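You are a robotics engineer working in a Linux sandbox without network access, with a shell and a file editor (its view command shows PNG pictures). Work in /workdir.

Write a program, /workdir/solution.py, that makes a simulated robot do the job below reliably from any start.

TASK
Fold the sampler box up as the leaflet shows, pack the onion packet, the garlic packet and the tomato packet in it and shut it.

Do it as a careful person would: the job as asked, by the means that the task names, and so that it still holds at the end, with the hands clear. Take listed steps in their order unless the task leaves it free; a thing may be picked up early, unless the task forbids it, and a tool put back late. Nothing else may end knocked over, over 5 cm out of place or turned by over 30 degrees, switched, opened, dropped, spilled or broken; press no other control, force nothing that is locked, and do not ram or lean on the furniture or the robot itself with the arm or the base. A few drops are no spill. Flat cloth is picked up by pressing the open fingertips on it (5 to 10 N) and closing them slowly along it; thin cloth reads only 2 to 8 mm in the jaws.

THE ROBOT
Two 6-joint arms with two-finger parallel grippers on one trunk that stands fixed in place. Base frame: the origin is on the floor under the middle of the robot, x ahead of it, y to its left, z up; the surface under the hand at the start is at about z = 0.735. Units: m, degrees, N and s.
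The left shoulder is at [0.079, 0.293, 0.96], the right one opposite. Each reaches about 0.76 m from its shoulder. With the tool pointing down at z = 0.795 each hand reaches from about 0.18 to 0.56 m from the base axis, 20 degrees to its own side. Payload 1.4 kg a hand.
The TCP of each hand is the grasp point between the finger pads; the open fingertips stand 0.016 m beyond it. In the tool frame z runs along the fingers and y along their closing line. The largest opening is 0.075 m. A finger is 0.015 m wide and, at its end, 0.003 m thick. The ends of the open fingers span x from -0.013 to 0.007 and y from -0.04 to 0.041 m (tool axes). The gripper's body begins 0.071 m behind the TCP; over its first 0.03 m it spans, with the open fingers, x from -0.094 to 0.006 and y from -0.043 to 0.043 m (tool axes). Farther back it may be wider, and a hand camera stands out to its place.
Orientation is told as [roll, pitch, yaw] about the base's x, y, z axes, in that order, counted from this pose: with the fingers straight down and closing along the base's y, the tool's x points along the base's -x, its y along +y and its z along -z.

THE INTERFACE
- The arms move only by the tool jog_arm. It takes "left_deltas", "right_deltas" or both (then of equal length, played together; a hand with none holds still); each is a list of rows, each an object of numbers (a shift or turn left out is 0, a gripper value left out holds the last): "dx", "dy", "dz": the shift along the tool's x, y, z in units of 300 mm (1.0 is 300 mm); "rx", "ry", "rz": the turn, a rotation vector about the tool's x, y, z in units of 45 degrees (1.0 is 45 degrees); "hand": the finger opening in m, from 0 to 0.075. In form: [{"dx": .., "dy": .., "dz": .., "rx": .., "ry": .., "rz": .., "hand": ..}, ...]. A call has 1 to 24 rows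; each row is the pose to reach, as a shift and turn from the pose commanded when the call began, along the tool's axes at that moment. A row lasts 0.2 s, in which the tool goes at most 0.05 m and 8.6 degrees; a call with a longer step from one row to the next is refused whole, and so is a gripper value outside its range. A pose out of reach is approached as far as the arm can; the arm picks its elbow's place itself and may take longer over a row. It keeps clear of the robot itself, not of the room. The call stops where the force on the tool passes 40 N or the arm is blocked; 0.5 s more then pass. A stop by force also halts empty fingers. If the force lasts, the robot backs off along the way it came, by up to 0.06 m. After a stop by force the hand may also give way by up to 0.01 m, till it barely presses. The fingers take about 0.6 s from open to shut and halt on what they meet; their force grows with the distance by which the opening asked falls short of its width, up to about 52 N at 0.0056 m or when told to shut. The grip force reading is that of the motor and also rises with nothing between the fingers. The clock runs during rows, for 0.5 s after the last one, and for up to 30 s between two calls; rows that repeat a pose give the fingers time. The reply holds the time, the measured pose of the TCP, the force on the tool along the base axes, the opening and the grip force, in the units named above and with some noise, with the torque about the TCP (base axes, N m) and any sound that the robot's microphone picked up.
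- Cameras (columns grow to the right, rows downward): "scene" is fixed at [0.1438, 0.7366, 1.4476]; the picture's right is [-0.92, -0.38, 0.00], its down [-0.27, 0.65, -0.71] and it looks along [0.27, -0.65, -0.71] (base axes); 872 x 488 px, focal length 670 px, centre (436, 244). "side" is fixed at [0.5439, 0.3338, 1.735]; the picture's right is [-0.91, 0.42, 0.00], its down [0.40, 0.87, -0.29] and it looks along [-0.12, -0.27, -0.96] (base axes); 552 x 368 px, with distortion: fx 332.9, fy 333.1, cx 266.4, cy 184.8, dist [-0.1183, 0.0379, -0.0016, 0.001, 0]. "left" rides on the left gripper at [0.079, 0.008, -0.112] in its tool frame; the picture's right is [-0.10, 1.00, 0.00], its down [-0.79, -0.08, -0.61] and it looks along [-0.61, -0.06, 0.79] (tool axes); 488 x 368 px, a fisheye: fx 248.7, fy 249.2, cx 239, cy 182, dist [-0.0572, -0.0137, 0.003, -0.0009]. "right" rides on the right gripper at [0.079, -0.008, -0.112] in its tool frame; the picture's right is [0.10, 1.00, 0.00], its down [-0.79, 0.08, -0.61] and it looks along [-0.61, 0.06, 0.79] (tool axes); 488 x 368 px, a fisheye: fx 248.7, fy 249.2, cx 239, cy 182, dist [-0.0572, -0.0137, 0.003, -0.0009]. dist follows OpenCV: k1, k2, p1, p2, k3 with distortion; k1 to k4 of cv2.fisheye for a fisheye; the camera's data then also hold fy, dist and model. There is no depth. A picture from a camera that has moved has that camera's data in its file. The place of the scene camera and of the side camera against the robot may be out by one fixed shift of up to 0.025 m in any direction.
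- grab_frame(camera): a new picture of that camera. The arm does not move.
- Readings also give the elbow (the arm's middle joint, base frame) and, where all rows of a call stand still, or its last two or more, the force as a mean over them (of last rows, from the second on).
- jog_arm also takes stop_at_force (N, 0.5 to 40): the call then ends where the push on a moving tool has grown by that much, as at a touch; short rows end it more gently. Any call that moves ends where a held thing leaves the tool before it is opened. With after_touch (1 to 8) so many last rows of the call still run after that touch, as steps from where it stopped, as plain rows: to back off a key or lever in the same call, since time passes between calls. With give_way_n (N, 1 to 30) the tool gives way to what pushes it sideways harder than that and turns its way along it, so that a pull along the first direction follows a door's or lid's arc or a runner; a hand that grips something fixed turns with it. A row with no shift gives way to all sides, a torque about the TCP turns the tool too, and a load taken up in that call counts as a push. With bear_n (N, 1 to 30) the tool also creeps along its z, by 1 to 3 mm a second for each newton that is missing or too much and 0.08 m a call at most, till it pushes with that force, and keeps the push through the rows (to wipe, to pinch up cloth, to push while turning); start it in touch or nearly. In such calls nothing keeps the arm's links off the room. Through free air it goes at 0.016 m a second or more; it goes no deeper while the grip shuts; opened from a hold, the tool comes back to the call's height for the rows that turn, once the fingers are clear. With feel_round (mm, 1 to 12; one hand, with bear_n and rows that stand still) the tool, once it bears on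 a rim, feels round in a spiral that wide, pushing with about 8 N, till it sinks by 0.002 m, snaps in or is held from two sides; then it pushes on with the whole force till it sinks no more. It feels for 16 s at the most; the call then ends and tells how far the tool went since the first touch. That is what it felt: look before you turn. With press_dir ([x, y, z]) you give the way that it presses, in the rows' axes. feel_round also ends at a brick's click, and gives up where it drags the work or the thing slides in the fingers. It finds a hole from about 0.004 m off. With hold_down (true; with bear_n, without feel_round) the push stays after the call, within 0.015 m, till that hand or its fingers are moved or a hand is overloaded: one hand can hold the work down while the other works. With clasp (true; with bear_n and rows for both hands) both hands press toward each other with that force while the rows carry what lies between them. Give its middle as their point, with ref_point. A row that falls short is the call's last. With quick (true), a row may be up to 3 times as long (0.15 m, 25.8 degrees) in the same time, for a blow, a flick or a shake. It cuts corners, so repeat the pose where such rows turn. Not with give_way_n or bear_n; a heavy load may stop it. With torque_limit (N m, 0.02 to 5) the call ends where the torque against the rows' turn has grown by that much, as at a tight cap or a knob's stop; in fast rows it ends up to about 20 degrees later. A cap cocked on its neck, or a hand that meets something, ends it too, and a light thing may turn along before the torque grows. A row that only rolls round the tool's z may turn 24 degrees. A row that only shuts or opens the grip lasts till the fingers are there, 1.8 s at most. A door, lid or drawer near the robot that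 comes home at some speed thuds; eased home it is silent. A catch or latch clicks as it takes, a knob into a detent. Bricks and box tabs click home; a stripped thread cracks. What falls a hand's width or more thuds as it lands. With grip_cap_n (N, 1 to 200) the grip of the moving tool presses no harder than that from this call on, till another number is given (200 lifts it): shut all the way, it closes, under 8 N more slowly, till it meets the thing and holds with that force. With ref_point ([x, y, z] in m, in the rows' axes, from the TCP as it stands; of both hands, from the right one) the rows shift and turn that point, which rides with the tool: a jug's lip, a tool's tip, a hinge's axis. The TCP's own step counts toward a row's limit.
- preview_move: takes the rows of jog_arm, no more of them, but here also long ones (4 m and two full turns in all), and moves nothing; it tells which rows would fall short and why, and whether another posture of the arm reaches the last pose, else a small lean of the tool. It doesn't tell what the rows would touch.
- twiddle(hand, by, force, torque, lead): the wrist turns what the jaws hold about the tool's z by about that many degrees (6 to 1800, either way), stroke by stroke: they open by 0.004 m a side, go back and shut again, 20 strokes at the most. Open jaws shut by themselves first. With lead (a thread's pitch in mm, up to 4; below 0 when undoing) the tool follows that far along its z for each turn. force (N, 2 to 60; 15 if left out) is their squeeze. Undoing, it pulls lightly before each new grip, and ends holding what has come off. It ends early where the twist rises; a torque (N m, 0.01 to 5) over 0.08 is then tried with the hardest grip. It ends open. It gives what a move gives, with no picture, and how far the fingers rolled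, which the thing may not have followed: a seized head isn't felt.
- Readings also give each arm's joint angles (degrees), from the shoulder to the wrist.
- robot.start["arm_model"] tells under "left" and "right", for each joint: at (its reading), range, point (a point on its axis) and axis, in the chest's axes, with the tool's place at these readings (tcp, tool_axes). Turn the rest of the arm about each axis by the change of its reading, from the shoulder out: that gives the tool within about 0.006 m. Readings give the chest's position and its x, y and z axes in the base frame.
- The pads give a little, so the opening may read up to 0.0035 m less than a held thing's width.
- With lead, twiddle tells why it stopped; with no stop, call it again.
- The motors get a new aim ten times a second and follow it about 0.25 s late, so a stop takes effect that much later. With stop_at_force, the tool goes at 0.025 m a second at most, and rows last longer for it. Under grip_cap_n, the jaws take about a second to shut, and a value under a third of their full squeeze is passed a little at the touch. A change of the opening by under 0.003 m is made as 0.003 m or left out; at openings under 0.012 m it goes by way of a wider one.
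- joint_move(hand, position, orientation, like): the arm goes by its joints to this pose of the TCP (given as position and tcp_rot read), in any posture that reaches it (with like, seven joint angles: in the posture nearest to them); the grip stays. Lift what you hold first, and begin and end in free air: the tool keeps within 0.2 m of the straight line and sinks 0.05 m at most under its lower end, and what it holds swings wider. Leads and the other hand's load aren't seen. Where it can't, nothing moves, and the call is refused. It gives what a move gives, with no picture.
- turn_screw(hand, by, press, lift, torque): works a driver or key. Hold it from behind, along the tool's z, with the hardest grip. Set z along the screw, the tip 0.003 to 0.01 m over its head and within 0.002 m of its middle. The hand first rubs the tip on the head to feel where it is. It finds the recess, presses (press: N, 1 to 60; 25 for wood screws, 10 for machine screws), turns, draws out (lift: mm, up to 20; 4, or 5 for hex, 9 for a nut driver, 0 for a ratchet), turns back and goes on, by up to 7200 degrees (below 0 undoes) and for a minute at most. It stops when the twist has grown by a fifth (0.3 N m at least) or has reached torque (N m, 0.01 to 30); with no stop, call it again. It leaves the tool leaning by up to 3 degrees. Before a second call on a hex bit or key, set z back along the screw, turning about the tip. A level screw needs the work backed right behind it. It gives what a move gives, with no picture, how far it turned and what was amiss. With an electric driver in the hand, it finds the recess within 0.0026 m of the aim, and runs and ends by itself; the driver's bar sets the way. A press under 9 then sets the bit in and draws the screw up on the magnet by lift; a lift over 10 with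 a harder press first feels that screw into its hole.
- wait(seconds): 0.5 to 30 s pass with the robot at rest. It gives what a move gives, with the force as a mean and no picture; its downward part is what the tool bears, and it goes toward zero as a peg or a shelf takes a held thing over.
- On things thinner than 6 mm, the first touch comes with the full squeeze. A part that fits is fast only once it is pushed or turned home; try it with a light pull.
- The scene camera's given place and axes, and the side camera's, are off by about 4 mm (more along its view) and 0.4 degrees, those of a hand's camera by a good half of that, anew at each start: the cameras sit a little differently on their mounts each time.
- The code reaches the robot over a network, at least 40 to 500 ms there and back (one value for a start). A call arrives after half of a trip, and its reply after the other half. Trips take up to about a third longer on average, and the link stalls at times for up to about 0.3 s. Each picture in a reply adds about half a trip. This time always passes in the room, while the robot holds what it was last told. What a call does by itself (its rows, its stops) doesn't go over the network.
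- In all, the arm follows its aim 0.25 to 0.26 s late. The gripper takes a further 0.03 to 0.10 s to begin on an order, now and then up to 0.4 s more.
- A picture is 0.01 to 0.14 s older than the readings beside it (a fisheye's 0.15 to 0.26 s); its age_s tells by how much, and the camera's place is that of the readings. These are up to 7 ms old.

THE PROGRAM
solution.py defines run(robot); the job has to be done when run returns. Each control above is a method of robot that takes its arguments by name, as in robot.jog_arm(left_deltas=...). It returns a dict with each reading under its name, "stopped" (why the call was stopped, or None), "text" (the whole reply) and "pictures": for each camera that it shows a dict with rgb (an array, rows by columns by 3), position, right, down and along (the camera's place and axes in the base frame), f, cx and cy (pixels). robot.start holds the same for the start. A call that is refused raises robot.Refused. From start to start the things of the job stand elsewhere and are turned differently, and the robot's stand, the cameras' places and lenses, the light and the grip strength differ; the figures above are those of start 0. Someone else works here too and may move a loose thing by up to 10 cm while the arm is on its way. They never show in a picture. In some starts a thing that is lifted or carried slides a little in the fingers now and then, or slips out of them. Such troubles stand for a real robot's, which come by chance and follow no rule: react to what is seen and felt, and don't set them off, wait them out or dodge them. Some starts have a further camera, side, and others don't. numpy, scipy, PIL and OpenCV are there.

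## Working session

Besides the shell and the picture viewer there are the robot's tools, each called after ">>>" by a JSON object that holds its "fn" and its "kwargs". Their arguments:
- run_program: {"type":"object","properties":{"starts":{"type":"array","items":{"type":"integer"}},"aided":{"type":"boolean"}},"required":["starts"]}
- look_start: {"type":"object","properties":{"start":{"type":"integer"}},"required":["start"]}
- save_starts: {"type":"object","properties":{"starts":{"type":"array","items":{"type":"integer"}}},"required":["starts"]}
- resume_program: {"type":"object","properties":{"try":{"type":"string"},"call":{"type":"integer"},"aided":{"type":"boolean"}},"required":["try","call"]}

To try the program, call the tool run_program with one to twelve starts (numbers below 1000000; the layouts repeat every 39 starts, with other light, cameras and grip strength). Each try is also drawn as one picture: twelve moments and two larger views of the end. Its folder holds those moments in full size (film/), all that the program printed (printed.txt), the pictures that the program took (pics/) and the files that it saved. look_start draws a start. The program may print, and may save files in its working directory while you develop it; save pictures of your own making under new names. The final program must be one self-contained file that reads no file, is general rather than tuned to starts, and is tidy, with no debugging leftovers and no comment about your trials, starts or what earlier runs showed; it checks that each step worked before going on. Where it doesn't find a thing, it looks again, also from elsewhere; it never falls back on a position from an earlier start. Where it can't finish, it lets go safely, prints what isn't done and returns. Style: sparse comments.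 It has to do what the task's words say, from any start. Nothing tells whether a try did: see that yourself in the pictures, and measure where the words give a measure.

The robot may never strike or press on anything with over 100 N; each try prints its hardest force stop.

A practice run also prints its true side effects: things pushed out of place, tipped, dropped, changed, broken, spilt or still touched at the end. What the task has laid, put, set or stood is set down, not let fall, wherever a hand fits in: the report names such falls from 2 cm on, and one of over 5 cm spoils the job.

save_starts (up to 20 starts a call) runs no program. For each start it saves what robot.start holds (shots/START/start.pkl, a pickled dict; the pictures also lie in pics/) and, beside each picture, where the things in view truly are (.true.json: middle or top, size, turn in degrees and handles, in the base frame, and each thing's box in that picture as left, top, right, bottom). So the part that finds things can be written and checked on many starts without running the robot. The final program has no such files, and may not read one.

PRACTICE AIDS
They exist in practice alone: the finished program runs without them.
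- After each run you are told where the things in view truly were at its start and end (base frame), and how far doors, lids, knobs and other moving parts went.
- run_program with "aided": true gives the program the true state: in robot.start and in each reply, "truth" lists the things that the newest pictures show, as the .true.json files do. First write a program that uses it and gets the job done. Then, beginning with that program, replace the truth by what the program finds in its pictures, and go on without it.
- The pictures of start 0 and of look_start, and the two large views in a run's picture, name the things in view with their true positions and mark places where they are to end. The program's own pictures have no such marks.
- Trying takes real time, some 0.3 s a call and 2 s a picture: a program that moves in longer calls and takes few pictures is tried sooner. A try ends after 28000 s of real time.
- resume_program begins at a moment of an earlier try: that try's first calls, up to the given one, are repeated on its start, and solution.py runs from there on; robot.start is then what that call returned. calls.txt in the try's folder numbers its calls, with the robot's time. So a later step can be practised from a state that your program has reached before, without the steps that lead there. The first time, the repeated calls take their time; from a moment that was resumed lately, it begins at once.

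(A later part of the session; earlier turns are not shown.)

View /workdir/pics/r.png

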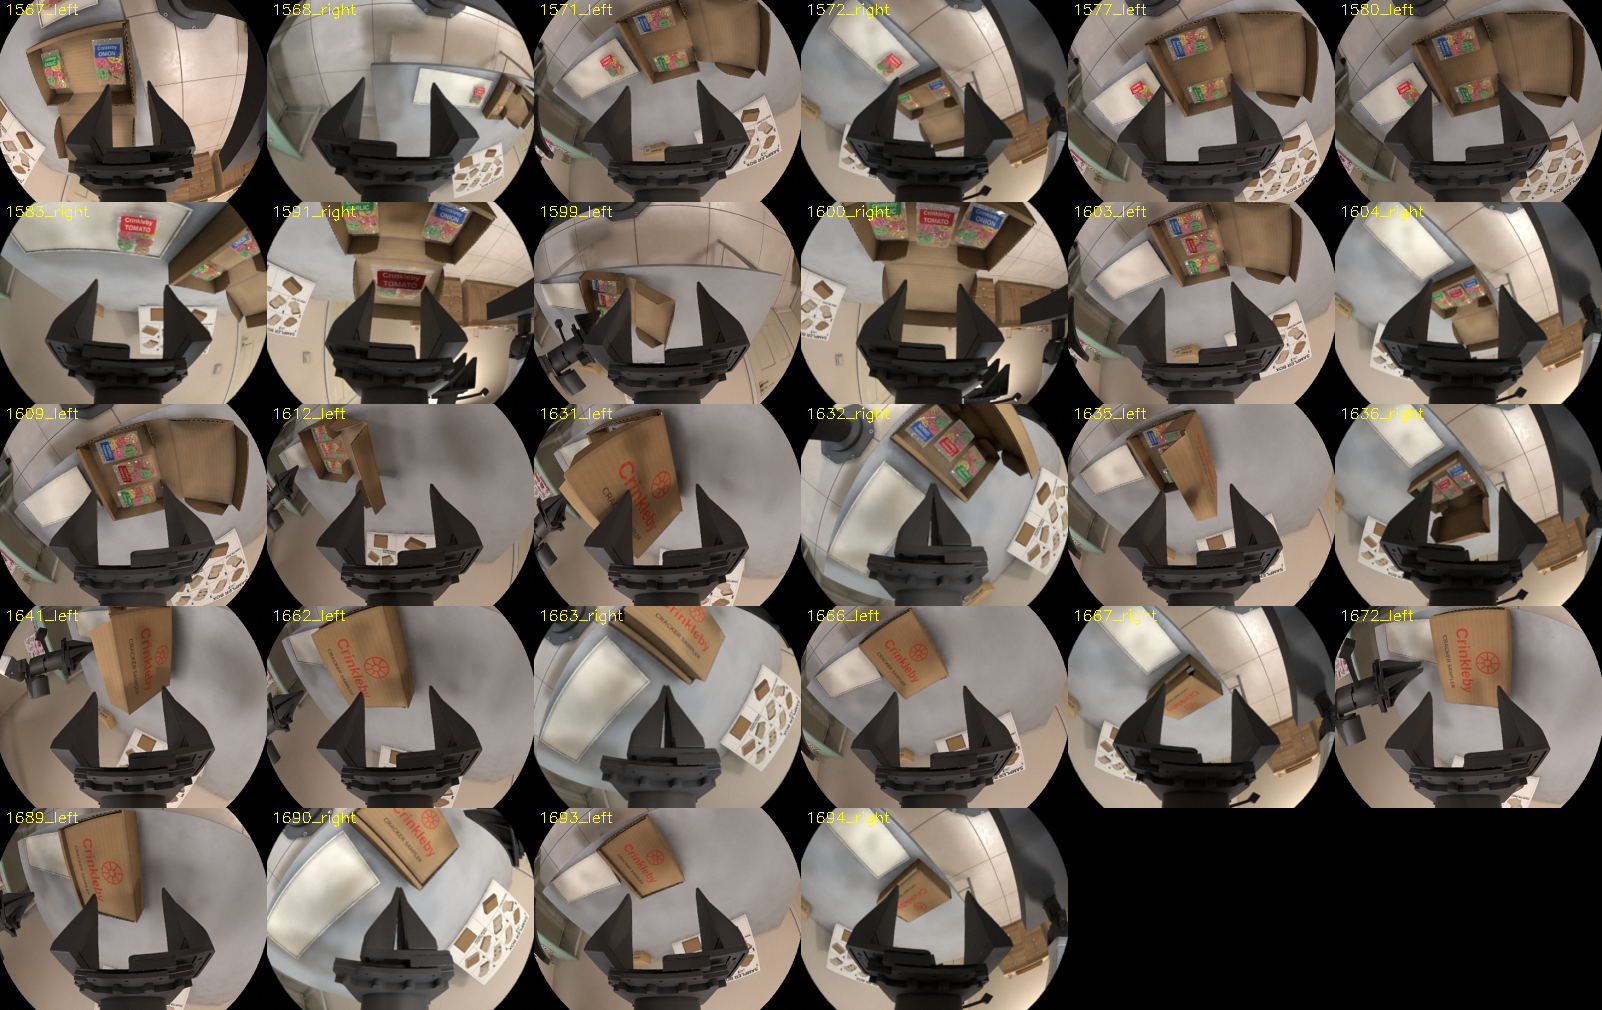

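>>> {"fn": "run_program", "kwargs": {"starts": [5070,8231,11978,39523,2242,97523,30327,351066,585037,13004,780449,3457]}}

```text
start 5070: the program ran to its end; ended at 2232 s after 1228 calls; force stops 0; side effects: none; picture: runs/098_start5070/film.png
truly, at the start (base frame, m): sampler box middle [0.281, 0.179, 0.736], turned -93.0 degrees; onion packet middle [0.278, -0.117, 0.751], turned 18.0 degrees; sampler box inside top [0.283, 0.179, 0.738], turned -93.0 degrees; garlic packet middle [0.36, -0.085, 0.751], turned 21.0 degrees; tomato packet middle [0.442, -0.053, 0.751], turned 24.0 degrees; packet tray middle [0.36, -0.085, 0.74], turned -69.0 degrees; sampler box left side middle [0.288, 0.299, 0.736], turned to 0.0 degrees (shut 90.0, open 0.0); sampler box left back ear middle [0.38, 0.293, 0.736], turned to 0.0 degrees (shut 90.0, open 0.0); sampler box back wall middle [0.374, 0.174, 0.736], turned to -0.0 degrees (shut 90.0, open 0.0); sampler box right back ear middle [0.366, 0.054, 0.736], turned to 0.0 degrees (shut 90.0, open 0.0); sampler box right side middle [0.274, 0.059, 0.736], turned to 0.0 degrees (shut 90.0, open 0.0); sampler box left front ear middle [0.193, 0.304, 0.736], turned to -0.0 degrees (shut 90.0, open 0.0); sampler box front wall middle [0.188, 0.184, 0.736], turned to -0.0 degrees (shut 90.0, open 0.0); sampler box left lid wing middle [0.47, 0.278, 0.736], turned to 0.0 degrees (shut 90.0, open 0.0); sampler box lid middle [0.461, 0.169, 0.736], turned to -0.0 degrees (shut 90.0, open 0.0); sampler box wall top middle [0.161, 0.186, 0.736], turned to -0.0 degrees (shut 90.0, open 0.0)
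truly, at the end (base frame, m): sampler box inside top [0.323, 0.087, 0.738], turned 18.0 degrees; sampler box back wall middle [0.302, 0.152, 0.76], turned to 87.5 degrees (shut 90.0, open 0.0); sampler box lid middle [0.321, 0.092, 0.78], turned to 95.2 degrees (shut 90.0, open 0.0); sampler box right lid wing middle [0.409, 0.118, 0.763], turned to 93.0 degrees (shut 90.0, open 0.0); sampler box right side middle [0.415, 0.115, 0.76], turned to 89.7 degrees (shut 90.0, open 0.0); packet tray middle [0.36, -0.085, 0.74], turned -69.0 degrees; sampler box left lid wing middle [0.235, 0.062, 0.763], turned to 90.7 degrees (shut 90.0, open 0.0); sampler box left side middle [0.231, 0.056, 0.76], turned to 89.7 degrees (shut 90.0, open 0.0); sampler box wall top middle [0.344, 0.023, 0.784], turned to 88.6 degrees (shut 90.0, open 0.0); sampler box inner wall middle [0.342, 0.026, 0.761], turned to 90.6 degrees (shut 90.0, open 0.0); sampler box front wall middle [0.345, 0.019, 0.76], turned to 89.4 degrees (shut 90.0, open 0.0)
truly, parts that move: sampler box left side turns from 90 (shut) to 0 (open) degrees: 0 at the start, 0 to 144.9 on the way, 89.7 at the end; sampler box left back ear turns from 90 (shut) to 0 (open) degrees: 0 at the start, -19.1 to 165.5 on the way, 89.6 at the end; sampler box back wall turns from 90 (shut) to 0 (open) degrees: -0 at the start, -4.3 to 90.6 on the way, 87.5 at the end; sampler box right back ear turns from 90 (shut) to 0 (open) degrees: 0 at the start, -34.9 to 152.7 on the way, 89.4 at the end; sampler box right side turns from 90 (shut) to 0 (open) degrees: 0 at the start, 0 to 150.2 on the way, 89.7 at the end; sampler box left front ear turns from 90 (shut) to 0 (open) degrees: -0 at the start, -18.8 to 124.1 on the way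, 89.6 at the end; sampler box front wall turns from 90 (shut) to 0 (open) degrees: -0 at the start, -0.2 to 91.8 on the way, 89.4 at the end; sampler box left lid wing turns from 90 (shut) to 0 (open) degrees: 0 at the start, 0 to 158.6 on the way, 90.7 at the end
The box is folded, packed and shut.

start 8231: the program ran to its end; ended at 2006 s after 1207 calls; force stops 0; side effects: none; picture: runs/098_start8231/film.png
truly, at the start (base frame, m): sampler box middle [0.478, 0.22, 0.736], turned -34.0 degrees; onion packet middle [0.33, -0.139, 0.751], turned -74.0 degrees; sampler box inside top [0.479, 0.222, 0.738], turned -34.0 degrees; garlic packet middle [0.359, -0.222, 0.751], turned -71.0 degrees; tomato packet middle [0.388, -0.305, 0.751], turned -68.0 degrees; packet tray middle [0.359, -0.222, 0.74], turned -161.0 degrees; sampler box inner wall middle [0.397, 0.099, 0.736], turned to 0.0 degrees (shut 90.0, open 0.0); sampler box left front ear middle [0.325, 0.208, 0.736], turned to -0.0 degrees (shut 90.0, open 0.0); sampler box wall top middle [0.411, 0.121, 0.736], turned to -0.0 degrees (shut 90.0, open 0.0); sampler box front wall middle [0.426, 0.143, 0.736], turned to -0.0 degrees (shut 90.0, open 0.0); sampler box left side middle [0.378, 0.287, 0.736], turned to 0.0 degrees (shut 90.0, open 0.0); sampler box right front ear middle [0.525, 0.075, 0.736], turned to -0.0 degrees (shut 90.0, open 0.0); sampler box right side middle [0.578, 0.153, 0.736], turned to 0.0 degrees (shut 90.0, open 0.0); sampler box left back ear middle [0.429, 0.363, 0.736], turned to 0.0 degrees (shut 90.0, open 0.0); sampler box back wall middle [0.529, 0.297, 0.736], turned to -0.0 degrees (shut 90.0, open 0.0); sampler box right back ear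 middle [0.629, 0.23, 0.736], turned to 0.0 degrees (shut 90.0, open 0.0)
truly, at the end (base frame, m): sampler box middle [0.315, 0.139, 0.736], turned -18.0 degrees; sampler box inside top [0.316, 0.141, 0.738], turned -18.0 degrees; sampler box back wall middle [0.337, 0.207, 0.76], turned to 86.6 degrees (shut 90.0, open 0.0); sampler box lid middle [0.318, 0.147, 0.792], turned to 85.5 degrees (shut 90.0, open 0.0); packet tray middle [0.359, -0.222, 0.74], turned -161.0 degrees; sampler box left lid wing middle [0.23, 0.17, 0.775], turned to 96.1 degrees (shut 90.0, open 0.0); sampler box left side middle [0.223, 0.169, 0.76], turned to 89.3 degrees (shut 90.0, open 0.0); sampler box lid flap middle [0.298, 0.085, 0.782], turned to 91.4 degrees (shut 90.0, open 0.0); sampler box right lid wing middle [0.402, 0.115, 0.775], turned to 94.6 degrees (shut 90.0, open 0.0); sampler box wall top middle [0.295, 0.077, 0.784], turned to 90.4 degrees (shut 90.0, open 0.0); sampler box left front ear middle [0.231, 0.097, 0.76], turned to 89.6 degrees (shut 90.0, open 0.0); sampler box right side middle [0.407, 0.11, 0.76], turned to 89.3 degrees (shut 90.0, open 0.0); sampler box front wall middle [0.294, 0.073, 0.76], turned to 89.4 degrees (shut 90.0, open 0.0)
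truly, parts that move: sampler box inner wall turns from 90 (shut) to 0 (open) degrees: 0 at the start, -4.4 to 110.1 on the way, 88.7 at the end; sampler box left front ear turns from 90 (shut) to 0 (open) degrees: -0 at the start, -20.1 to 123.8 on the way, 89.6 at the end; sampler box wall top turns from 90 (shut) to 0 (open) degrees: -0 at the start, -0.4 to 110.1 on the way, 90.4 at the end; sampler box front wall turns from 90 (shut) to 0 (open) degrees: -0 at the start, -1 to 91.6 on the way, 89.4 at the end; sampler box left side turns from 90 (shut) to 0 (open) degrees: 0 at the start, 0 to 145.5 on the way, 89.3 at the end; sampler box right front ear turns from 90 (shut) to 0 (open) degrees: -0 at the start, -26.9 to 124.2 on the way, 89.6 at the end; sampler box right side turns from 90 (shut) to 0 (open) degrees: 0 at the start, 0 to 147.9 on the way, 89.3 at the end; sampler box left back ear turns from 90 (shut) to 0 (open) degrees: 0 at the start, -20.4 to 153.4 on the way, 89.3 at the end
The box is folded, packed and shut.

start 11978: the program ran to its end; ended at 2169 s after 1440 calls; force stops 0; side effects: none; picture: runs/098_start11978/film.png
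truly, at the start (base frame, m): sampler box middle [0.344, 0.185, 0.736], turned -21.0 degrees; onion packet middle [0.32, -0.313, 0.751], turned 64.0 degrees; sampler box inside top [0.344, 0.187, 0.738], turned -21.0 degrees; garlic packet middle [0.355, -0.232, 0.751], turned 67.0 degrees; tomato packet middle [0.389, -0.152, 0.751], turned 70.0 degrees; sampler box inner wall middle [0.291, 0.049, 0.736], turned to 0.0 degrees (shut 90.0, open 0.0); sampler box wall top middle [0.3, 0.074, 0.736], turned to -0.0 degrees (shut 90.0, open 0.0); sampler box front wall middle [0.31, 0.099, 0.736], turned to -0.0 degrees (shut 90.0, open 0.0); packet tray middle [0.355, -0.232, 0.74], turned -23.0 degrees; sampler box left front ear middle [0.198, 0.141, 0.736], turned to -0.0 degrees (shut 90.0, open 0.0); sampler box right front ear middle [0.421, 0.054, 0.736], turned to -0.0 degrees (shut 90.0, open 0.0); sampler box left side middle [0.232, 0.229, 0.736], turned to 0.0 degrees (shut 90.0, open 0.0); sampler box right side middle [0.456, 0.142, 0.736], turned to 0.0 degrees (shut 90.0, open 0.0); sampler box back wall middle [0.377, 0.272, 0.736], turned to -0.0 degrees (shut 90.0, open 0.0); sampler box left back ear middle [0.265, 0.315, 0.736], turned to 0.0 degrees (shut 90.0, open 0.0); sampler box right back ear middle [0.489, 0.228, 0.736], turned to 0.0 degrees (shut 90.0, open 0.0)
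truly, at the end (base frame, m): sampler box middle [0.32, 0.114, 0.736], turned -17.0 degrees; sampler box inside top [0.321, 0.115, 0.738], turned -17.0 degrees; packet tray middle [0.355, -0.232, 0.74], turned -23.0 degrees; sampler box back wall middle [0.341, 0.181, 0.76], turned to 87.5 degrees (shut 90.0, open 0.0); sampler box lid middle [0.323, 0.12, 0.78], turned to 95.4 degrees (shut 90.0, open 0.0); sampler box left lid wing middle [0.235, 0.146, 0.762], turned to 94.6 degrees (shut 90.0, open 0.0); sampler box left side middle [0.228, 0.143, 0.76], turned to 89.7 degrees (shut 90.0, open 0.0); sampler box right lid wing middle [0.408, 0.092, 0.762], turned to 94.7 degrees (shut 90.0, open 0.0); sampler box wall top middle [0.301, 0.051, 0.784], turned to 90.0 degrees (shut 90.0, open 0.0); sampler box right side middle [0.413, 0.085, 0.76], turned to 89.9 degrees (shut 90.0, open 0.0); sampler box inner wall middle [0.302, 0.054, 0.76], turned to 89.1 degrees (shut 90.0, open 0.0); sampler box front wall middle [0.3, 0.048, 0.76], turned to 89.4 degrees (shut 90.0, open 0.0)
truly, parts that move: sampler box inner wall turns from 90 (shut) to 0 (open) degrees: 0 at the start, -7.1 to 111.4 on the way, 89.1 at the end; sampler box wall top turns from 90 (shut) to 0 (open) degrees: -0 at the start, -0.3 to 120.2 on the way, 90 at the end; sampler box front wall turns from 90 (shut) to 0 (open) degrees: -0 at the start, -3.8 to 93 on the way, 89.4 at the end; sampler box left front ear turns from 90 (shut) to 0 (open) degrees: -0 at the start, -6.7 to 124.1 on the way, 89.6 at the end; sampler box right front ear turns from 90 (shut) to 0 (open) degrees: -0 at the start, -4.2 to 124.1 on the way, 89.6 at the end; sampler box left side turns from 90 (shut) to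 0 (open) degrees: 0 at the start, 0 to 139.3 on the way, 89.7 at the end; sampler box right side turns from 90 (shut) to 0 (open) degrees: 0 at the start, 0 to 137.6 on the way, 89.9 at the end; sampler box back wall turns from 90 (shut) to 0 (open) degrees: -0 at the start, -5.8 to 90.6 on the way, 87.5 at the end
The box is folded, packed and shut.

start 39523: the program ran to its end; ended at 1866 s after 1204 calls; force stops 0; side effects: none; picture: runs/098_start39523/film.png
truly, at the start (base frame, m): sampler box middle [0.358, 0.203, 0.736], turned -120.0 degrees; onion packet middle [0.322, -0.136, 0.751], turned 11.0 degrees; sampler box inside top [0.36, 0.202, 0.738], turned -120.0 degrees; garlic packet middle [0.408, -0.115, 0.751], turned 14.0 degrees; tomato packet middle [0.493, -0.094, 0.751], turned 17.0 degrees; sampler box front wall middle [0.278, 0.25, 0.736], turned to -0.0 degrees (shut 90.0, open 0.0); packet tray middle [0.408, -0.115, 0.74], turned -76.0 degrees; sampler box back wall middle [0.438, 0.156, 0.736], turned to -0.0 degrees (shut 90.0, open 0.0); sampler box right side middle [0.297, 0.099, 0.736], turned to 0.0 degrees (shut 90.0, open 0.0); sampler box wall top middle [0.255, 0.263, 0.736], turned to -0.0 degrees (shut 90.0, open 0.0); sampler box right front ear middle [0.216, 0.147, 0.736], turned to -0.0 degrees (shut 90.0, open 0.0); sampler box left side middle [0.419, 0.306, 0.736], turned to 0.0 degrees (shut 90.0, open 0.0); sampler box inner wall middle [0.232, 0.277, 0.736], turned to 0.0 degrees (shut 90.0, open 0.0); sampler box right back ear middle [0.377, 0.052, 0.736], turned to 0.0 degrees (shut 90.0, open 0.0); sampler box left front ear middle [0.337, 0.354, 0.736], turned to -0.0 degrees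 (shut 90.0, open 0.0); sampler box left back ear middle [0.498, 0.259, 0.736], turned to 0.0 degrees (shut 90.0, open 0.0)
truly, at the end (base frame, m): sampler box inside top [0.332, 0.105, 0.738], turned 20.0 degrees; sampler box back wall middle [0.309, 0.169, 0.76], turned to 87.5 degrees (shut 90.0, open 0.0); sampler box lid middle [0.331, 0.11, 0.78], turned to 95.4 degrees (shut 90.0, open 0.0); sampler box right side middle [0.424, 0.137, 0.76], turned to 89.7 degrees (shut 90.0, open 0.0); sampler box left lid wing middle [0.246, 0.077, 0.762], turned to 94.9 degrees (shut 90.0, open 0.0); packet tray middle [0.408, -0.116, 0.74], turned -76.0 degrees; sampler box left side middle [0.242, 0.07, 0.76], turned to 89.7 degrees (shut 90.0, open 0.0); sampler box wall top middle [0.356, 0.042, 0.783], turned to 90.8 degrees (shut 90.0, open 0.0); sampler box inner wall middle [0.355, 0.045, 0.76], turned to 88.3 degrees (shut 90.0, open 0.0); sampler box front wall middle [0.357, 0.039, 0.76], turned to 89.4 degrees (shut 90.0, open 0.0)
truly, parts that move: sampler box front wall turns from 90 (shut) to 0 (open) degrees: -0 at the start, -0.2 to 93.9 on the way, 89.4 at the end; sampler box back wall turns from 90 (shut) to 0 (open) degrees: -0 at the start, -1.5 to 90.6 on the way, 87.5 at the end; sampler box right side turns from 90 (shut) to 0 (open) degrees: 0 at the start, 0 to 139.6 on the way, 89.7 at the end; sampler box wall top turns from 90 (shut) to 0 (open) degrees: -0 at the start, -0.6 to 116 on the way, 90.8 at the end; sampler box right front ear turns from 90 (shut) to 0 (open) degrees: -0 at the start, -7.1 to 125.1 on the way, 89.6 at the end; sampler box left side turns from 90 (shut) to 0 (open) degrees: 0 at the start, 0 to 139.9 on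 the way, 89.7 at the end; sampler box inner wall turns from 90 (shut) to 0 (open) degrees: 0 at the start, -7 to 110.8 on the way, 88.3 at the end; sampler box right back ear turns from 90 (shut) to 0 (open) degrees: 0 at the start, -7.4 to 164.2 on the way, 89.5 at the end
The box is folded, packed and shut.

start 2242: the program ran to its end; ended at 1811 s after 1314 calls; force stops 0; side effects: none; picture: runs/098_start2242/film.png
truly, at the start (base frame, m): sampler box middle [0.451, 0.1, 0.736], turned -7.0 degrees; onion packet middle [0.594, -0.154, 0.751], turned -99.0 degrees; sampler box inside top [0.451, 0.102, 0.738], turned -7.0 degrees; garlic packet middle [0.585, -0.242, 0.751], turned -96.0 degrees; tomato packet middle [0.577, -0.329, 0.751], turned -93.0 degrees; sampler box left side middle [0.331, 0.114, 0.736], turned to 0.0 degrees (shut 90.0, open 0.0); sampler box left back ear middle [0.342, 0.205, 0.736], turned to 0.0 degrees (shut 90.0, open 0.0); sampler box left front ear middle [0.321, 0.019, 0.736], turned to -0.0 degrees (shut 90.0, open 0.0); sampler box back wall middle [0.461, 0.192, 0.736], turned to -0.0 degrees (shut 90.0, open 0.0); sampler box front wall middle [0.44, 0.008, 0.736], turned to -0.0 degrees (shut 90.0, open 0.0); sampler box wall top middle [0.437, -0.019, 0.736], turned to -0.0 degrees (shut 90.0, open 0.0); sampler box left lid wing middle [0.363, 0.294, 0.736], turned to 0.0 degrees (shut 90.0, open 0.0); sampler box inner wall middle [0.434, -0.045, 0.736], turned to 0.0 degrees (shut 90.0, open 0.0); sampler box lid middle [0.471, 0.279, 0.736], turned to -0.0 degrees (shut 90.0, open 0.0); sampler box right side middle [0.57, 0.086, 0.736], turned to 0.0 degrees (shut 90.0, open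 0.0); sampler box right back ear middle [0.58, 0.178, 0.736], turned to 0.0 degrees (shut 90.0, open 0.0)
truly, at the end (base frame, m): sampler box middle [0.443, 0.06, 0.736], turned 1.0 degrees; sampler box inside top [0.443, 0.062, 0.738], turned 1.0 degrees; sampler box back wall middle [0.443, 0.13, 0.76], turned to 87.5 degrees (shut 90.0, open 0.0); sampler box left lid wing middle [0.351, 0.064, 0.762], turned to 89.8 degrees (shut 90.0, open 0.0); sampler box left side middle [0.347, 0.059, 0.76], turned to 89.7 degrees (shut 90.0, open 0.0); sampler box lid middle [0.443, 0.067, 0.78], turned to 95.4 degrees (shut 90.0, open 0.0); sampler box wall top middle [0.444, -0.006, 0.783], turned to 91.6 degrees (shut 90.0, open 0.0); sampler box right lid wing middle [0.536, 0.066, 0.762], turned to 89.3 degrees (shut 90.0, open 0.0); packet tray middle [0.585, -0.242, 0.74], turned 174.0 degrees; sampler box right side middle [0.54, 0.061, 0.76], turned to 89.7 degrees (shut 90.0, open 0.0); sampler box inner wall middle [0.444, -0.002, 0.76], turned to 87.5 degrees (shut 90.0, open 0.0); sampler box front wall middle [0.444, -0.009, 0.76], turned to 89.4 degrees (shut 90.0, open 0.0)
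truly, parts that move: sampler box left side turns from 90 (shut) to 0 (open) degrees: 0 at the start, 0 to 146.8 on the way, 89.7 at the end; sampler box left back ear turns from 90 (shut) to 0 (open) degrees: 0 at the start, -23.7 to 168 on the way, 89.4 at the end; sampler box left front ear turns from 90 (shut) to 0 (open) degrees: -0 at the start, -23.4 to 131 on the way, 89.6 at the end; sampler box back wall turns from 90 (shut) to 0 (open) degrees: -0 at the start, -1.5 to 90.6 on the way, 87.5 at the end; sampler box front wall turns from 90 (shut) to 0 (open) degrees: -0 at the start, -1.8 to 93.4 on the way, 89.4 at the end; sampler box wall top turns from 90 (shut) to 0 (open) degrees: -0 at the start, -0.1 to 108.4 on the way, 91.6 at the end; sampler box left lid wing turns from 90 (shut) to 0 (open) degrees: 0 at the start, 0 to 161.4 on the way, 89.8 at the end; sampler box inner wall turns from 90 (shut) to 0 (open) degrees: 0 at the start, -7.5 to 109.6 on the way, 87.5 at the end
The box is folded, packed and shut.

start 97523: the program ran to its end; ended at 2155 s after 1407 calls; force stops 0; side effects: none; picture: runs/098_start97523/film.png
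truly, at the start (base frame, m): sampler box middle [0.526, 0.245, 0.736], turned -45.0 degrees; onion packet middle [0.477, -0.249, 0.751], turned 105.0 degrees; sampler box inside top [0.528, 0.246, 0.738], turned -45.0 degrees; garlic packet middle [0.45, -0.165, 0.751], turned 108.0 degrees; tomato packet middle [0.423, -0.081, 0.751], turned 111.0 degrees; sampler box inner wall middle [0.424, 0.141, 0.736], turned to 0.0 degrees (shut 90.0, open 0.0); sampler box wall top middle [0.442, 0.16, 0.736], turned to -0.0 degrees (shut 90.0, open 0.0); sampler box left front ear middle [0.374, 0.262, 0.736], turned to -0.0 degrees (shut 90.0, open 0.0); sampler box front wall middle [0.461, 0.179, 0.736], turned to -0.0 degrees (shut 90.0, open 0.0); sampler box left side middle [0.441, 0.329, 0.736], turned to 0.0 degrees (shut 90.0, open 0.0); packet tray middle [0.45, -0.165, 0.74], turned 18.0 degrees; sampler box right front ear middle [0.545, 0.093, 0.736], turned to -0.0 degrees (shut 90.0, open 0.0); sampler box right side middle [0.612, 0.161, 0.736], turned to 0.0 degrees (shut 90.0, open 0.0); sampler box left back ear middle [0.506, 0.395, 0.736], turned to 0.0 degrees (shut 90.0, open 0.0); sampler box back wall middle [0.592, 0.311, 0.736], turned to -0.0 degrees (shut 90.0, open 0.0); sampler box right back ear middle [0.677, 0.226, 0.736], turned to 0.0 degrees (shut 90.0, open 0.0)
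truly, at the end (base frame, m): sampler box middle [0.408, 0.135, 0.736], turned -12.0 degrees; sampler box inside top [0.409, 0.136, 0.738], turned -12.0 degrees; sampler box left back ear middle [0.354, 0.214, 0.76], turned to 89.7 degrees (shut 90.0, open 0.0); sampler box left lid wing middle [0.321, 0.159, 0.763], turned to 93.9 degrees (shut 90.0, open 0.0); sampler box back wall middle [0.423, 0.203, 0.76], turned to 87.5 degrees (shut 90.0, open 0.0); sampler box left side middle [0.314, 0.155, 0.76], turned to 89.7 degrees (shut 90.0, open 0.0); sampler box lid middle [0.41, 0.142, 0.78], turned to 95.2 degrees (shut 90.0, open 0.0); sampler box wall top middle [0.394, 0.07, 0.784], turned to 89.8 degrees (shut 90.0, open 0.0); packet tray middle [0.45, -0.165, 0.74], turned 18.0 degrees; sampler box inner wall middle [0.395, 0.074, 0.76], turned to 89.3 degrees (shut 90.0, open 0.0); sampler box front wall middle [0.394, 0.067, 0.76], turned to 89.4 degrees (shut 90.0, open 0.0); sampler box right side middle [0.503, 0.114, 0.76], turned to 89.7 degrees (shut 90.0, open 0.0)
truly, parts that move: sampler box inner wall turns from 90 (shut) to 0 (open) degrees: 0 at the start, -11.1 to 110.8 on the way, 89.3 at the end; sampler box wall top turns from 90 (shut) to 0 (open) degrees: -0 at the start, -0.5 to 102.9 on the way, 89.8 at the end; sampler box left front ear turns from 90 (shut) to 0 (open) degrees: -0 at the start, -18.3 to 125.9 on the way, 89.6 at the end; sampler box front wall turns from 90 (shut) to 0 (open) degrees: -0 at the start, -0.2 to 92.6 on the way, 89.4 at the end; sampler box left side turns from 90 (shut) to 0 (open) degrees: 0 at the start, 0 to 144.7 on the way, 89.7 at the end; sampler box right front ear turns from 90 (shut) to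 0 (open) degrees: -0 at the start, -5 to 123.7 on the way, 89.6 at the end; sampler box right side turns from 90 (shut) to 0 (open) degrees: 0 at the start, 0 to 138.2 on the way, 89.7 at the end; sampler box left back ear turns from 90 (shut) to 0 (open) degrees: 0 at the start, -18.6 to 172 on the way, 89.7 at the end
The box is folded, packed and shut.

start 30327: the program ran to its end; ended at 2143 s after 1365 calls; force stops 2, the hardest at 40 N; side effects: none; picture: runs/098_start30327/film.png
truly, at the start (base frame, m): sampler box middle [0.38, 0.166, 0.736], turned -109.0 degrees; onion packet middle [0.49, -0.259, 0.751], turned 44.0 degrees; sampler box inside top [0.381, 0.165, 0.738], turned -109.0 degrees; garlic packet middle [0.55, -0.194, 0.751], turned 47.0 degrees; tomato packet middle [0.609, -0.129, 0.751], turned 50.0 degrees; sampler box right side middle [0.34, 0.052, 0.736], turned to 0.0 degrees (shut 90.0, open 0.0); sampler box right front ear middle [0.25, 0.084, 0.736], turned to -0.0 degrees (shut 90.0, open 0.0); sampler box front wall middle [0.292, 0.197, 0.736], turned to -0.0 degrees (shut 90.0, open 0.0); sampler box wall top middle [0.267, 0.206, 0.736], turned to -0.0 degrees (shut 90.0, open 0.0); sampler box right back ear middle [0.427, 0.022, 0.736], turned to 0.0 degrees (shut 90.0, open 0.0); sampler box inner wall middle [0.242, 0.214, 0.736], turned to -0.0 degrees (shut 90.0, open 0.0); sampler box back wall middle [0.467, 0.135, 0.736], turned to -0.0 degrees (shut 90.0, open 0.0); sampler box left side middle [0.42, 0.279, 0.736], turned to 0.0 degrees (shut 90.0, open 0.0); sampler box left front ear middle [0.33, 0.31, 0.736], turned to -0.0 degrees (shut 90.0, open 0.0); sampler box right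 lid wing middle [0.516, 0.001, 0.736], turned to 0.0 degrees (shut 90.0, open 0.0); sampler box lid middle [0.55, 0.106, 0.736], turned to -0.0 degrees (shut 90.0, open 0.0)
truly, at the end (base frame, m): sampler box middle [0.427, 0.034, 0.736], turned 20.0 degrees; onion packet middle [0.375, -0.001, 0.748], turned 18.0 degrees; sampler box back wall middle [0.403, 0.1, 0.76], turned to 86.6 degrees (shut 90.0, open 0.0); sampler box lid middle [0.425, 0.041, 0.792], turned to 85.6 degrees (shut 90.0, open 0.0); packet tray middle [0.55, -0.194, 0.74], turned -43.0 degrees; sampler box left lid wing middle [0.341, 0.006, 0.775], turned to 94.0 degrees (shut 90.0, open 0.0); sampler box lid flap middle [0.451, -0.031, 0.788], turned to 51.4 degrees (shut 90.0, open 0.0); sampler box wall top middle [0.45, -0.028, 0.784], turned to 88.8 degrees (shut 90.0, open 0.0); sampler box left side middle [0.336, 0.001, 0.76], turned to 89.1 degrees (shut 90.0, open 0.0); sampler box front wall middle [0.451, -0.032, 0.76], turned to 89.4 degrees (shut 90.0, open 0.0); sampler box right side middle [0.518, 0.067, 0.76], turned to 89.1 degrees (shut 90.0, open 0.0)
truly, parts that move: sampler box right side turns from 90 (shut) to 0 (open) degrees: 0 at the start, 0 to 139.2 on the way, 89.1 at the end; sampler box right front ear turns from 90 (shut) to 0 (open) degrees: -0 at the start, -6.7 to 123.6 on the way, 89.6 at the end; sampler box front wall turns from 90 (shut) to 0 (open) degrees: -0 at the start, -4.5 to 94.2 on the way, 89.4 at the end; sampler box wall top turns from 90 (shut) to 0 (open) degrees: -0 at the start, -0.1 to 115.3 on the way, 88.8 at the end; sampler box right back ear turns from 90 (shut) to 0 (open) degrees: 0 at the start, -6.7 to 159.3 on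 the way, 89.3 at the end; sampler box inner wall turns from 90 (shut) to 0 (open) degrees: -0 at the start, -7.1 to 109.9 on the way, 89.8 at the end; sampler box back wall turns from 90 (shut) to 0 (open) degrees: -0 at the start, -2.3 to 90.6 on the way, 86.6 at the end; sampler box left side turns from 90 (shut) to 0 (open) degrees: 0 at the start, 0 to 139 on the way, 89.1 at the end
The box is folded, packed and shut.

start 351066: the program ran to its end; ended at 1884 s after 1264 calls; force stops 0; side effects: none; picture: runs/098_start351066/film.png
truly, at the start (base frame, m): sampler box middle [0.403, 0.273, 0.736], turned -97.0 degrees; onion packet middle [0.522, -0.003, 0.751], turned -138.0 degrees; sampler box inside top [0.404, 0.273, 0.738], turned -97.0 degrees; garlic packet middle [0.46, -0.065, 0.751], turned -135.0 degrees; tomato packet middle [0.398, -0.128, 0.751], turned -132.0 degrees; packet tray middle [0.46, -0.065, 0.74], turned 135.0 degrees; sampler box front wall middle [0.31, 0.284, 0.736], turned to -0.0 degrees (shut 90.0, open 0.0); sampler box wall top middle [0.284, 0.287, 0.736], turned to -0.0 degrees (shut 90.0, open 0.0); sampler box inner wall middle [0.258, 0.29, 0.736], turned to -0.0 degrees (shut 90.0, open 0.0); sampler box right front ear middle [0.295, 0.165, 0.736], turned to -0.0 degrees (shut 90.0, open 0.0); sampler box right side middle [0.389, 0.154, 0.736], turned to 0.0 degrees (shut 90.0, open 0.0); sampler box left front ear middle [0.322, 0.403, 0.736], turned to -0.0 degrees (shut 90.0, open 0.0); sampler box left side middle [0.416, 0.392, 0.736], turned to 0.0 degrees (shut 90.0, open 0.0); sampler box back wall middle [0.495, 0.262, 0.736], turned to -0.0 degrees (shut 90.0, open 0.0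); sampler box right back ear middle [0.48, 0.143, 0.736], turned to 0.0 degrees (shut 90.0, open 0.0); sampler box left back ear middle [0.508, 0.382, 0.736], turned to 0.0 degrees (shut 90.0, open 0.0)
truly, at the end (base frame, m): sampler box inside top [0.383, 0.113, 0.738], turned 30.0 degrees; sampler box back wall middle [0.349, 0.173, 0.76], turned to 87.5 degrees (shut 90.0, open 0.0); sampler box lid middle [0.38, 0.118, 0.781], turned to 95.0 degrees (shut 90.0, open 0.0); sampler box right side middle [0.467, 0.16, 0.76], turned to 89.7 degrees (shut 90.0, open 0.0); sampler box left lid wing middle [0.302, 0.071, 0.763], turned to 94.3 degrees (shut 90.0, open 0.0); sampler box left side middle [0.299, 0.064, 0.76], turned to 89.7 degrees (shut 90.0, open 0.0); sampler box wall top middle [0.416, 0.054, 0.784], turned to 89.4 degrees (shut 90.0, open 0.0); sampler box inner wall middle [0.414, 0.058, 0.76], turned to 89.7 degrees (shut 90.0, open 0.0); sampler box front wall middle [0.418, 0.051, 0.76], turned to 89.4 degrees (shut 90.0, open 0.0); packet tray middle [0.46, -0.065, 0.74], turned 135.0 degrees
truly, parts that move: sampler box front wall turns from 90 (shut) to 0 (open) degrees: -0 at the start, -0.2 to 91.4 on the way, 89.4 at the end; sampler box wall top turns from 90 (shut) to 0 (open) degrees: -0 at the start, -0.4 to 104.9 on the way, 89.4 at the end; sampler box inner wall turns from 90 (shut) to 0 (open) degrees: -0 at the start, -10.1 to 110.5 on the way, 89.7 at the end; sampler box right front ear turns from 90 (shut) to 0 (open) degrees: -0 at the start, -4.8 to 124.2 on the way, 89.6 at the end; sampler box right side turns from 90 (shut) to 0 (open) degrees: 0 at the start, 0 to 138 on the way, 89.7 at the end; sampler box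 left front ear turns from 90 (shut) to 0 (open) degrees: -0 at the start, -21.4 to 128.2 on the way, 89.6 at the end; sampler box left side turns from 90 (shut) to 0 (open) degrees: 0 at the start, 0 to 145.9 on the way, 89.7 at the end; sampler box back wall turns from 90 (shut) to 0 (open) degrees: -0 at the start, -2.5 to 90.6 on the way, 87.5 at the end
The box is folded, packed and shut.

start 585037: the program ran to its end; ended at 2244 s after 1277 calls; force stops 0; side effects: none; picture: runs/098_start585037/film.png
truly, at the start (base frame, m): sampler box middle [0.445, 0.328, 0.736], turned 16.0 degrees; onion packet middle [0.542, -0.14, 0.751], turned 64.0 degrees; sampler box inside top [0.444, 0.329, 0.738], turned 16.0 degrees; garlic packet middle [0.577, -0.06, 0.751], turned 67.0 degrees; tomato packet middle [0.611, 0.021, 0.751], turned 70.0 degrees; sampler box left side middle [0.329, 0.294, 0.736], turned to 0.0 degrees (shut 90.0, open 0.0); sampler box left front ear middle [0.356, 0.203, 0.736], turned to -0.0 degrees (shut 90.0, open 0.0); sampler box left back ear middle [0.303, 0.382, 0.736], turned to 0.0 degrees (shut 90.0, open 0.0); sampler box front wall middle [0.471, 0.239, 0.736], turned to -0.0 degrees (shut 90.0, open 0.0); sampler box wall top middle [0.478, 0.213, 0.736], turned to -0.0 degrees (shut 90.0, open 0.0); sampler box inner wall middle [0.486, 0.188, 0.736], turned to -0.0 degrees (shut 90.0, open 0.0); sampler box back wall middle [0.418, 0.417, 0.736], turned to -0.0 degrees (shut 90.0, open 0.0); sampler box left lid wing middle [0.288, 0.473, 0.736], turned to 0.0 degrees (shut 90.0, open 0.0); sampler box lid middle [0.394, 0.501, 0.736], turned to -0.0 degrees (shut 90.0, open 0.0); sampler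 box right side middle [0.56, 0.362, 0.736], turned to 0.0 degrees (shut 90.0, open 0.0); sampler box right front ear middle [0.587, 0.271, 0.736], turned to -0.0 degrees (shut 90.0, open 0.0)
truly, at the end (base frame, m): sampler box middle [0.408, 0.163, 0.736], turned -1.0 degrees; sampler box inside top [0.408, 0.164, 0.738], turned -1.0 degrees; sampler box back wall middle [0.409, 0.233, 0.76], turned to 87.6 degrees (shut 90.0, open 0.0); sampler box left lid wing middle [0.315, 0.169, 0.763], turned to 87.8 degrees (shut 90.0, open 0.0); sampler box left side middle [0.311, 0.164, 0.76], turned to 89.7 degrees (shut 90.0, open 0.0); sampler box lid middle [0.408, 0.17, 0.78], turned to 95.1 degrees (shut 90.0, open 0.0); sampler box wall top middle [0.407, 0.097, 0.784], turned to 89.9 degrees (shut 90.0, open 0.0); sampler box lid flap middle [0.407, 0.105, 0.758], turned to 84.5 degrees (shut 90.0, open 0.0); sampler box inner wall middle [0.407, 0.1, 0.76], turned to 89.3 degrees (shut 90.0, open 0.0); sampler box right lid wing middle [0.499, 0.166, 0.763], turned to 92.4 degrees (shut 90.0, open 0.0); sampler box front wall middle [0.407, 0.093, 0.76], turned to 89.4 degrees (shut 90.0, open 0.0); sampler box right side middle [0.505, 0.161, 0.76], turned to 89.7 degrees (shut 90.0, open 0.0)
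truly, parts that move: sampler box left side turns from 90 (shut) to 0 (open) degrees: 0 at the start, 0 to 148.9 on the way, 89.7 at the end; sampler box left front ear turns from 90 (shut) to 0 (open) degrees: -0 at the start, -29.2 to 124.9 on the way, 89.6 at the end; sampler box left back ear turns from 90 (shut) to 0 (open) degrees: 0 at the start, -29.7 to 150.1 on the way, 89.6 at the end; sampler box front wall turns from 90 (shut) to 0 (open) degrees: -0 at the start, -3.3 to 91.1 on the way, 89.4 at the end; sampler box wall top turns from 90 (shut) to 0 (open) degrees: -0 at the start, -0.4 to 119.4 on the way, 89.9 at the end; sampler box inner wall turns from 90 (shut) to 0 (open) degrees: -0 at the start, -7.6 to 111.1 on the way, 89.3 at the end; sampler box back wall turns from 90 (shut) to 0 (open) degrees: -0 at the start, -0.5 to 90.6 on the way, 87.6 at the end; sampler box left lid wing turns from 90 (shut) to 0 (open) degrees: 0 at the start, 0 to 154.9 on the way, 87.8 at the end
The box is folded, packed and shut.

start 13004: the program ran to its end; ended at 1437 s after 1026 calls; force stops 0; side effects: none; picture: runs/098_start13004/film.png
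truly, at the start (base frame, m): sampler box middle [0.402, 0.133, 0.736], turned -8.0 degrees; onion packet middle [0.401, -0.296, 0.751], turned 103.0 degrees; sampler box inside top [0.402, 0.135, 0.738], turned -8.0 degrees; garlic packet middle [0.377, -0.212, 0.751], turned 106.0 degrees; tomato packet middle [0.352, -0.127, 0.751], turned 109.0 degrees; sampler box left front ear middle [0.269, 0.056, 0.736], turned to -0.0 degrees (shut 90.0, open 0.0); sampler box left side middle [0.283, 0.15, 0.736], turned to 0.0 degrees (shut 90.0, open 0.0); sampler box front wall middle [0.388, 0.041, 0.736], turned to -0.0 degrees (shut 90.0, open 0.0); sampler box wall top middle [0.385, 0.015, 0.736], turned to -0.0 degrees (shut 90.0, open 0.0); sampler box inner wall middle [0.381, -0.012, 0.736], turned to 0.0 degrees (shut 90.0, open 0.0); sampler box left back ear middle [0.296, 0.241, 0.736], turned to 0.0 degrees (shut 90.0, open 0.0); sampler box back wall middle [0.415, 0.225, 0.736], turned to -0.0 degrees (shut 90.0, open 0.0); packet tray middle [0.377, -0.212, 0.74], turned 16.0 degrees; sampler box right front ear middle [0.507, 0.022, 0.736], turned to -0.0 degrees (shut 90.0, open 0.0); sampler box right side middle [0.521, 0.116, 0.736], turned to 0.0 degrees (shut 90.0, open 0.0); sampler box left lid wing middle [0.319, 0.33, 0.736], turned to 0.0 degrees (shut 90.0, open 0.0)
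truly, at the end (base frame, m): sampler box middle [0.324, 0.112, 0.736], turned -15.0 degrees; sampler box inside top [0.324, 0.114, 0.738], turned -15.0 degrees; sampler box back wall middle [0.343, 0.18, 0.76], turned to 87.5 degrees (shut 90.0, open 0.0); packet tray middle [0.377, -0.212, 0.74], turned 16.0 degrees; sampler box lid middle [0.326, 0.119, 0.78], turned to 95.4 degrees (shut 90.0, open 0.0); sampler box left lid wing middle [0.238, 0.141, 0.762], turned to 93.2 degrees (shut 90.0, open 0.0); sampler box left side middle [0.231, 0.138, 0.76], turned to 89.7 degrees (shut 90.0, open 0.0); sampler box wall top middle [0.306, 0.049, 0.783], turned to 92.3 degrees (shut 90.0, open 0.0); sampler box right side middle [0.417, 0.087, 0.76], turned to 90.9 degrees (shut 90.0, open 0.0); sampler box lid flap middle [0.309, 0.057, 0.758], turned to 84.2 degrees (shut 90.0, open 0.0); sampler box inner wall middle [0.307, 0.052, 0.76], turned to 86.8 degrees (shut 90.0, open 0.0); sampler box front wall middle [0.306, 0.045, 0.76], turned to 89.4 degrees (shut 90.0, open 0.0)
truly, parts that move: sampler box left front ear turns from 90 (shut) to 0 (open) degrees: -0 at the start, -5.8 to 123.8 on the way, 89.6 at the end; sampler box left side turns from 90 (shut) to 0 (open) degrees: 0 at the start, 0 to 138.6 on the way, 89.7 at the end; sampler box front wall turns from 90 (shut) to 0 (open) degrees: -0 at the start, -4.3 to 93.1 on the way, 89.4 at the end; sampler box wall top turns from 90 (shut) to 0 (open) degrees: -0 at the start, -0.3 to 108.9 on the way, 92.3 at the end; sampler box inner wall turns from 90 (shut) to 0 (open) degrees: 0 at the start, -7.5 to 109 on the way, 86.8 at the end; sampler box left back ear turns from 90 (shut) to 0 (open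) degrees: 0 at the start, -5.9 to 162.5 on the way, 89.4 at the end; sampler box back wall turns from 90 (shut) to 0 (open) degrees: -0 at the start, -2 to 90.6 on the way, 87.5 at the end; sampler box right front ear turns from 90 (shut) to 0 (open) degrees: -0 at the start, -8.5 to 130.9 on the way, 89.6 at the end
The box is folded, packed and shut.

start 780449: the program ran to its end; ended at 1601 s after 1243 calls; force stops 0; side effects: none; picture: runs/098_start780449/film.png
truly, at the start (base frame, m): sampler box middle [0.342, 0.111, 0.736], turned -12.0 degrees; onion packet middle [0.524, -0.096, 0.751], turned -150.0 degrees; sampler box inside top [0.342, 0.112, 0.738], turned -12.0 degrees; garlic packet middle [0.45, -0.144, 0.751], turned -147.0 degrees; tomato packet middle [0.376, -0.191, 0.751], turned -144.0 degrees; sampler box left front ear middle [0.204, 0.043, 0.736], turned to -0.0 degrees (shut 90.0, open 0.0); sampler box left side middle [0.224, 0.136, 0.736], turned to 0.0 degrees (shut 90.0, open 0.0); sampler box front wall middle [0.322, 0.02, 0.736], turned to -0.0 degrees (shut 90.0, open 0.0); sampler box wall top middle [0.317, -0.006, 0.736], turned to -0.0 degrees (shut 90.0, open 0.0); sampler box inner wall middle [0.311, -0.032, 0.736], turned to 0.0 degrees (shut 90.0, open 0.0); sampler box left back ear middle [0.244, 0.226, 0.736], turned to 0.0 degrees (shut 90.0, open 0.0); sampler box back wall middle [0.361, 0.201, 0.736], turned to -0.0 degrees (shut 90.0, open 0.0); sampler box right front ear middle [0.439, -0.007, 0.736], turned to -0.0 degrees (shut 90.0, open 0.0); sampler box right side middle [0.459, 0.085, 0.736], turned to 0.0 degrees (shut 90.0, open 0.0); sampler box left lid wing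 middle [0.273, 0.313, 0.736], turned to 0.0 degrees (shut 90.0, open 0.0); sampler box right back ear middle [0.478, 0.176, 0.736], turned to 0.0 degrees (shut 90.0, open 0.0)
truly, at the end (base frame, m): sampler box inside top [0.356, 0.087, 0.738], turned 19.0 degrees; sampler box back wall middle [0.334, 0.152, 0.76], turned to 87.5 degrees (shut 90.0, open 0.0); sampler box lid middle [0.355, 0.092, 0.78], turned to 95.2 degrees (shut 90.0, open 0.0); packet tray middle [0.45, -0.144, 0.74], turned 123.0 degrees; sampler box right side middle [0.448, 0.117, 0.76], turned to 89.7 degrees (shut 90.0, open 0.0); sampler box left lid wing middle [0.269, 0.061, 0.763], turned to 91.6 degrees (shut 90.0, open 0.0); sampler box left side middle [0.265, 0.054, 0.76], turned to 89.7 degrees (shut 90.0, open 0.0); sampler box wall top middle [0.378, 0.023, 0.783], turned to 91.5 degrees (shut 90.0, open 0.0); sampler box lid flap middle [0.376, 0.031, 0.758], turned to 84.5 degrees (shut 90.0, open 0.0); sampler box inner wall middle [0.377, 0.027, 0.76], turned to 87.6 degrees (shut 90.0, open 0.0); sampler box front wall middle [0.379, 0.02, 0.76], turned to 89.4 degrees (shut 90.0, open 0.0)
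truly, parts that move: sampler box left front ear turns from 90 (shut) to 0 (open) degrees: -0 at the start, -22.2 to 123.9 on the way, 89.6 at the end; sampler box left side turns from 90 (shut) to 0 (open) degrees: 0 at the start, 0 to 146.3 on the way, 89.7 at the end; sampler box front wall turns from 90 (shut) to 0 (open) degrees: -0 at the start, -4.6 to 91.1 on the way, 89.4 at the end; sampler box wall top turns from 90 (shut) to 0 (open) degrees: -0 at the start, -0.3 to 119.2 on the way, 91.5 at the end; sampler box inner wall turns from 90 (shut) to 0 (open) degrees: 0 at the start, -7.4 to 111 on the way, 87.6 at the end; sampler box left back ear turns from 90 (shut) to 0 (open) degrees: 0 at the start, -22.5 to 164.1 on the way, 89.4 at the end; sampler box back wall turns from 90 (shut) to 0 (open) degrees: -0 at the start, -0.6 to 90.6 on the way, 87.5 at the end; sampler box right front ear turns from 90 (shut) to 0 (open) degrees: -0 at the start, -26.2 to 110.2 on the way, 89.6 at the end
The box is folded, packed and shut.

start 3457: the program ran to its end; ended at 2222 s after 1209 calls; force stops 2, the hardest at 40 N; side effects: none; picture: runs/098_start3457/film.png
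truly, at the start (base frame, m): sampler box middle [0.421, 0.272, 0.736], turned -69.0 degrees; onion packet middle [0.417, -0.221, 0.751], turned 80.0 degrees; sampler box inside top [0.423, 0.273, 0.738], turned -69.0 degrees; garlic packet middle [0.428, -0.133, 0.751], turned 83.0 degrees; tomato packet middle [0.439, -0.046, 0.751], turned 86.0 degrees; sampler box inner wall middle [0.285, 0.221, 0.736], turned to 0.0 degrees (shut 90.0, open 0.0); sampler box wall top middle [0.31, 0.23, 0.736], turned to -0.0 degrees (shut 90.0, open 0.0); sampler box front wall middle [0.335, 0.24, 0.736], turned to -0.0 degrees (shut 90.0, open 0.0); sampler box right front ear middle [0.375, 0.127, 0.736], turned to -0.0 degrees (shut 90.0, open 0.0); sampler box left front ear middle [0.29, 0.351, 0.736], turned to -0.0 degrees (shut 90.0, open 0.0); sampler box right side middle [0.464, 0.16, 0.736], turned to 0.0 degrees (shut 90.0, open 0.0); sampler box left side middle [0.379, 0.385, 0.736], turned to 0.0 degrees (shut 90.0, open 0.0); sampler box back wall middle [0.508, 0.305, 0.736], turned to -0.0 degrees (shut 90.0, open 0.0); sampler box right back ear middle [0.55, 0.193, 0.736], turned to 0.0 degrees (shut 90.0, open 0.0); sampler box left back ear middle [0.465, 0.417, 0.736], turned to 0.0 degrees (shut 90.0, open 0.0); packet tray middle [0.428, -0.133, 0.74], turned -7.0 degrees
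truly, at the end (base frame, m): sampler box inside top [0.371, 0.124, 0.738], turned 17.0 degrees; sampler box back wall middle [0.35, 0.189, 0.76], turned to 87.5 degrees (shut 90.0, open 0.0); sampler box lid middle [0.369, 0.129, 0.781], turned to 94.3 degrees (shut 90.0, open 0.0); sampler box left lid wing middle [0.283, 0.1, 0.764], turned to 93.9 degrees (shut 90.0, open 0.0); sampler box right lid wing middle [0.456, 0.153, 0.764], turned to 95.8 degrees (shut 90.0, open 0.0); sampler box left side middle [0.279, 0.094, 0.76], turned to 89.7 degrees (shut 90.0, open 0.0); sampler box right side middle [0.463, 0.151, 0.76], turned to 89.7 degrees (shut 90.0, open 0.0); packet tray middle [0.428, -0.133, 0.74], turned -7.0 degrees; sampler box wall top middle [0.391, 0.059, 0.784], turned to 90.0 degrees (shut 90.0, open 0.0); sampler box inner wall middle [0.389, 0.063, 0.76], turned to 89.1 degrees (shut 90.0, open 0.0); sampler box front wall middle [0.391, 0.056, 0.76], turned to 89.4 degrees (shut 90.0, open 0.0)
truly, parts that move: sampler box inner wall turns from 90 (shut) to 0 (open) degrees: 0 at the start, -8.1 to 110.2 on the way, 89.1 at the end; sampler box wall top turns from 90 (shut) to 0 (open) degrees: -0 at the start, -0.1 to 116.5 on the way, 90 at the end; sampler box front wall turns from 90 (shut) to 0 (open) degrees: -0 at the start, -0.8 to 92.9 on the way, 89.4 at the end; sampler box right front ear turns from 90 (shut) to 0 (open) degrees: -0 at the start, -1.9 to 124 on the way, 89.6 at the end; sampler box left front ear turns from 90 (shut) to 0 (open) degrees: -0 at the start, -28.8 to 123 on the way, 89.6 at the end; sampler box right side turns from 90 (shut) to 0 (open) degrees: 0 at the start, 0 to 134.6 on the way, 89.7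 at the end; sampler box left side turns from 90 (shut) to 0 (open) degrees: 0 at the start, 0 to 148.8 on the way, 89.7 at the end; sampler box back wall turns from 90 (shut) to 0 (open) degrees: -0 at the start, -1.2 to 90.7 on the way, 87.5 at the end
The box is folded, packed and shut.
```

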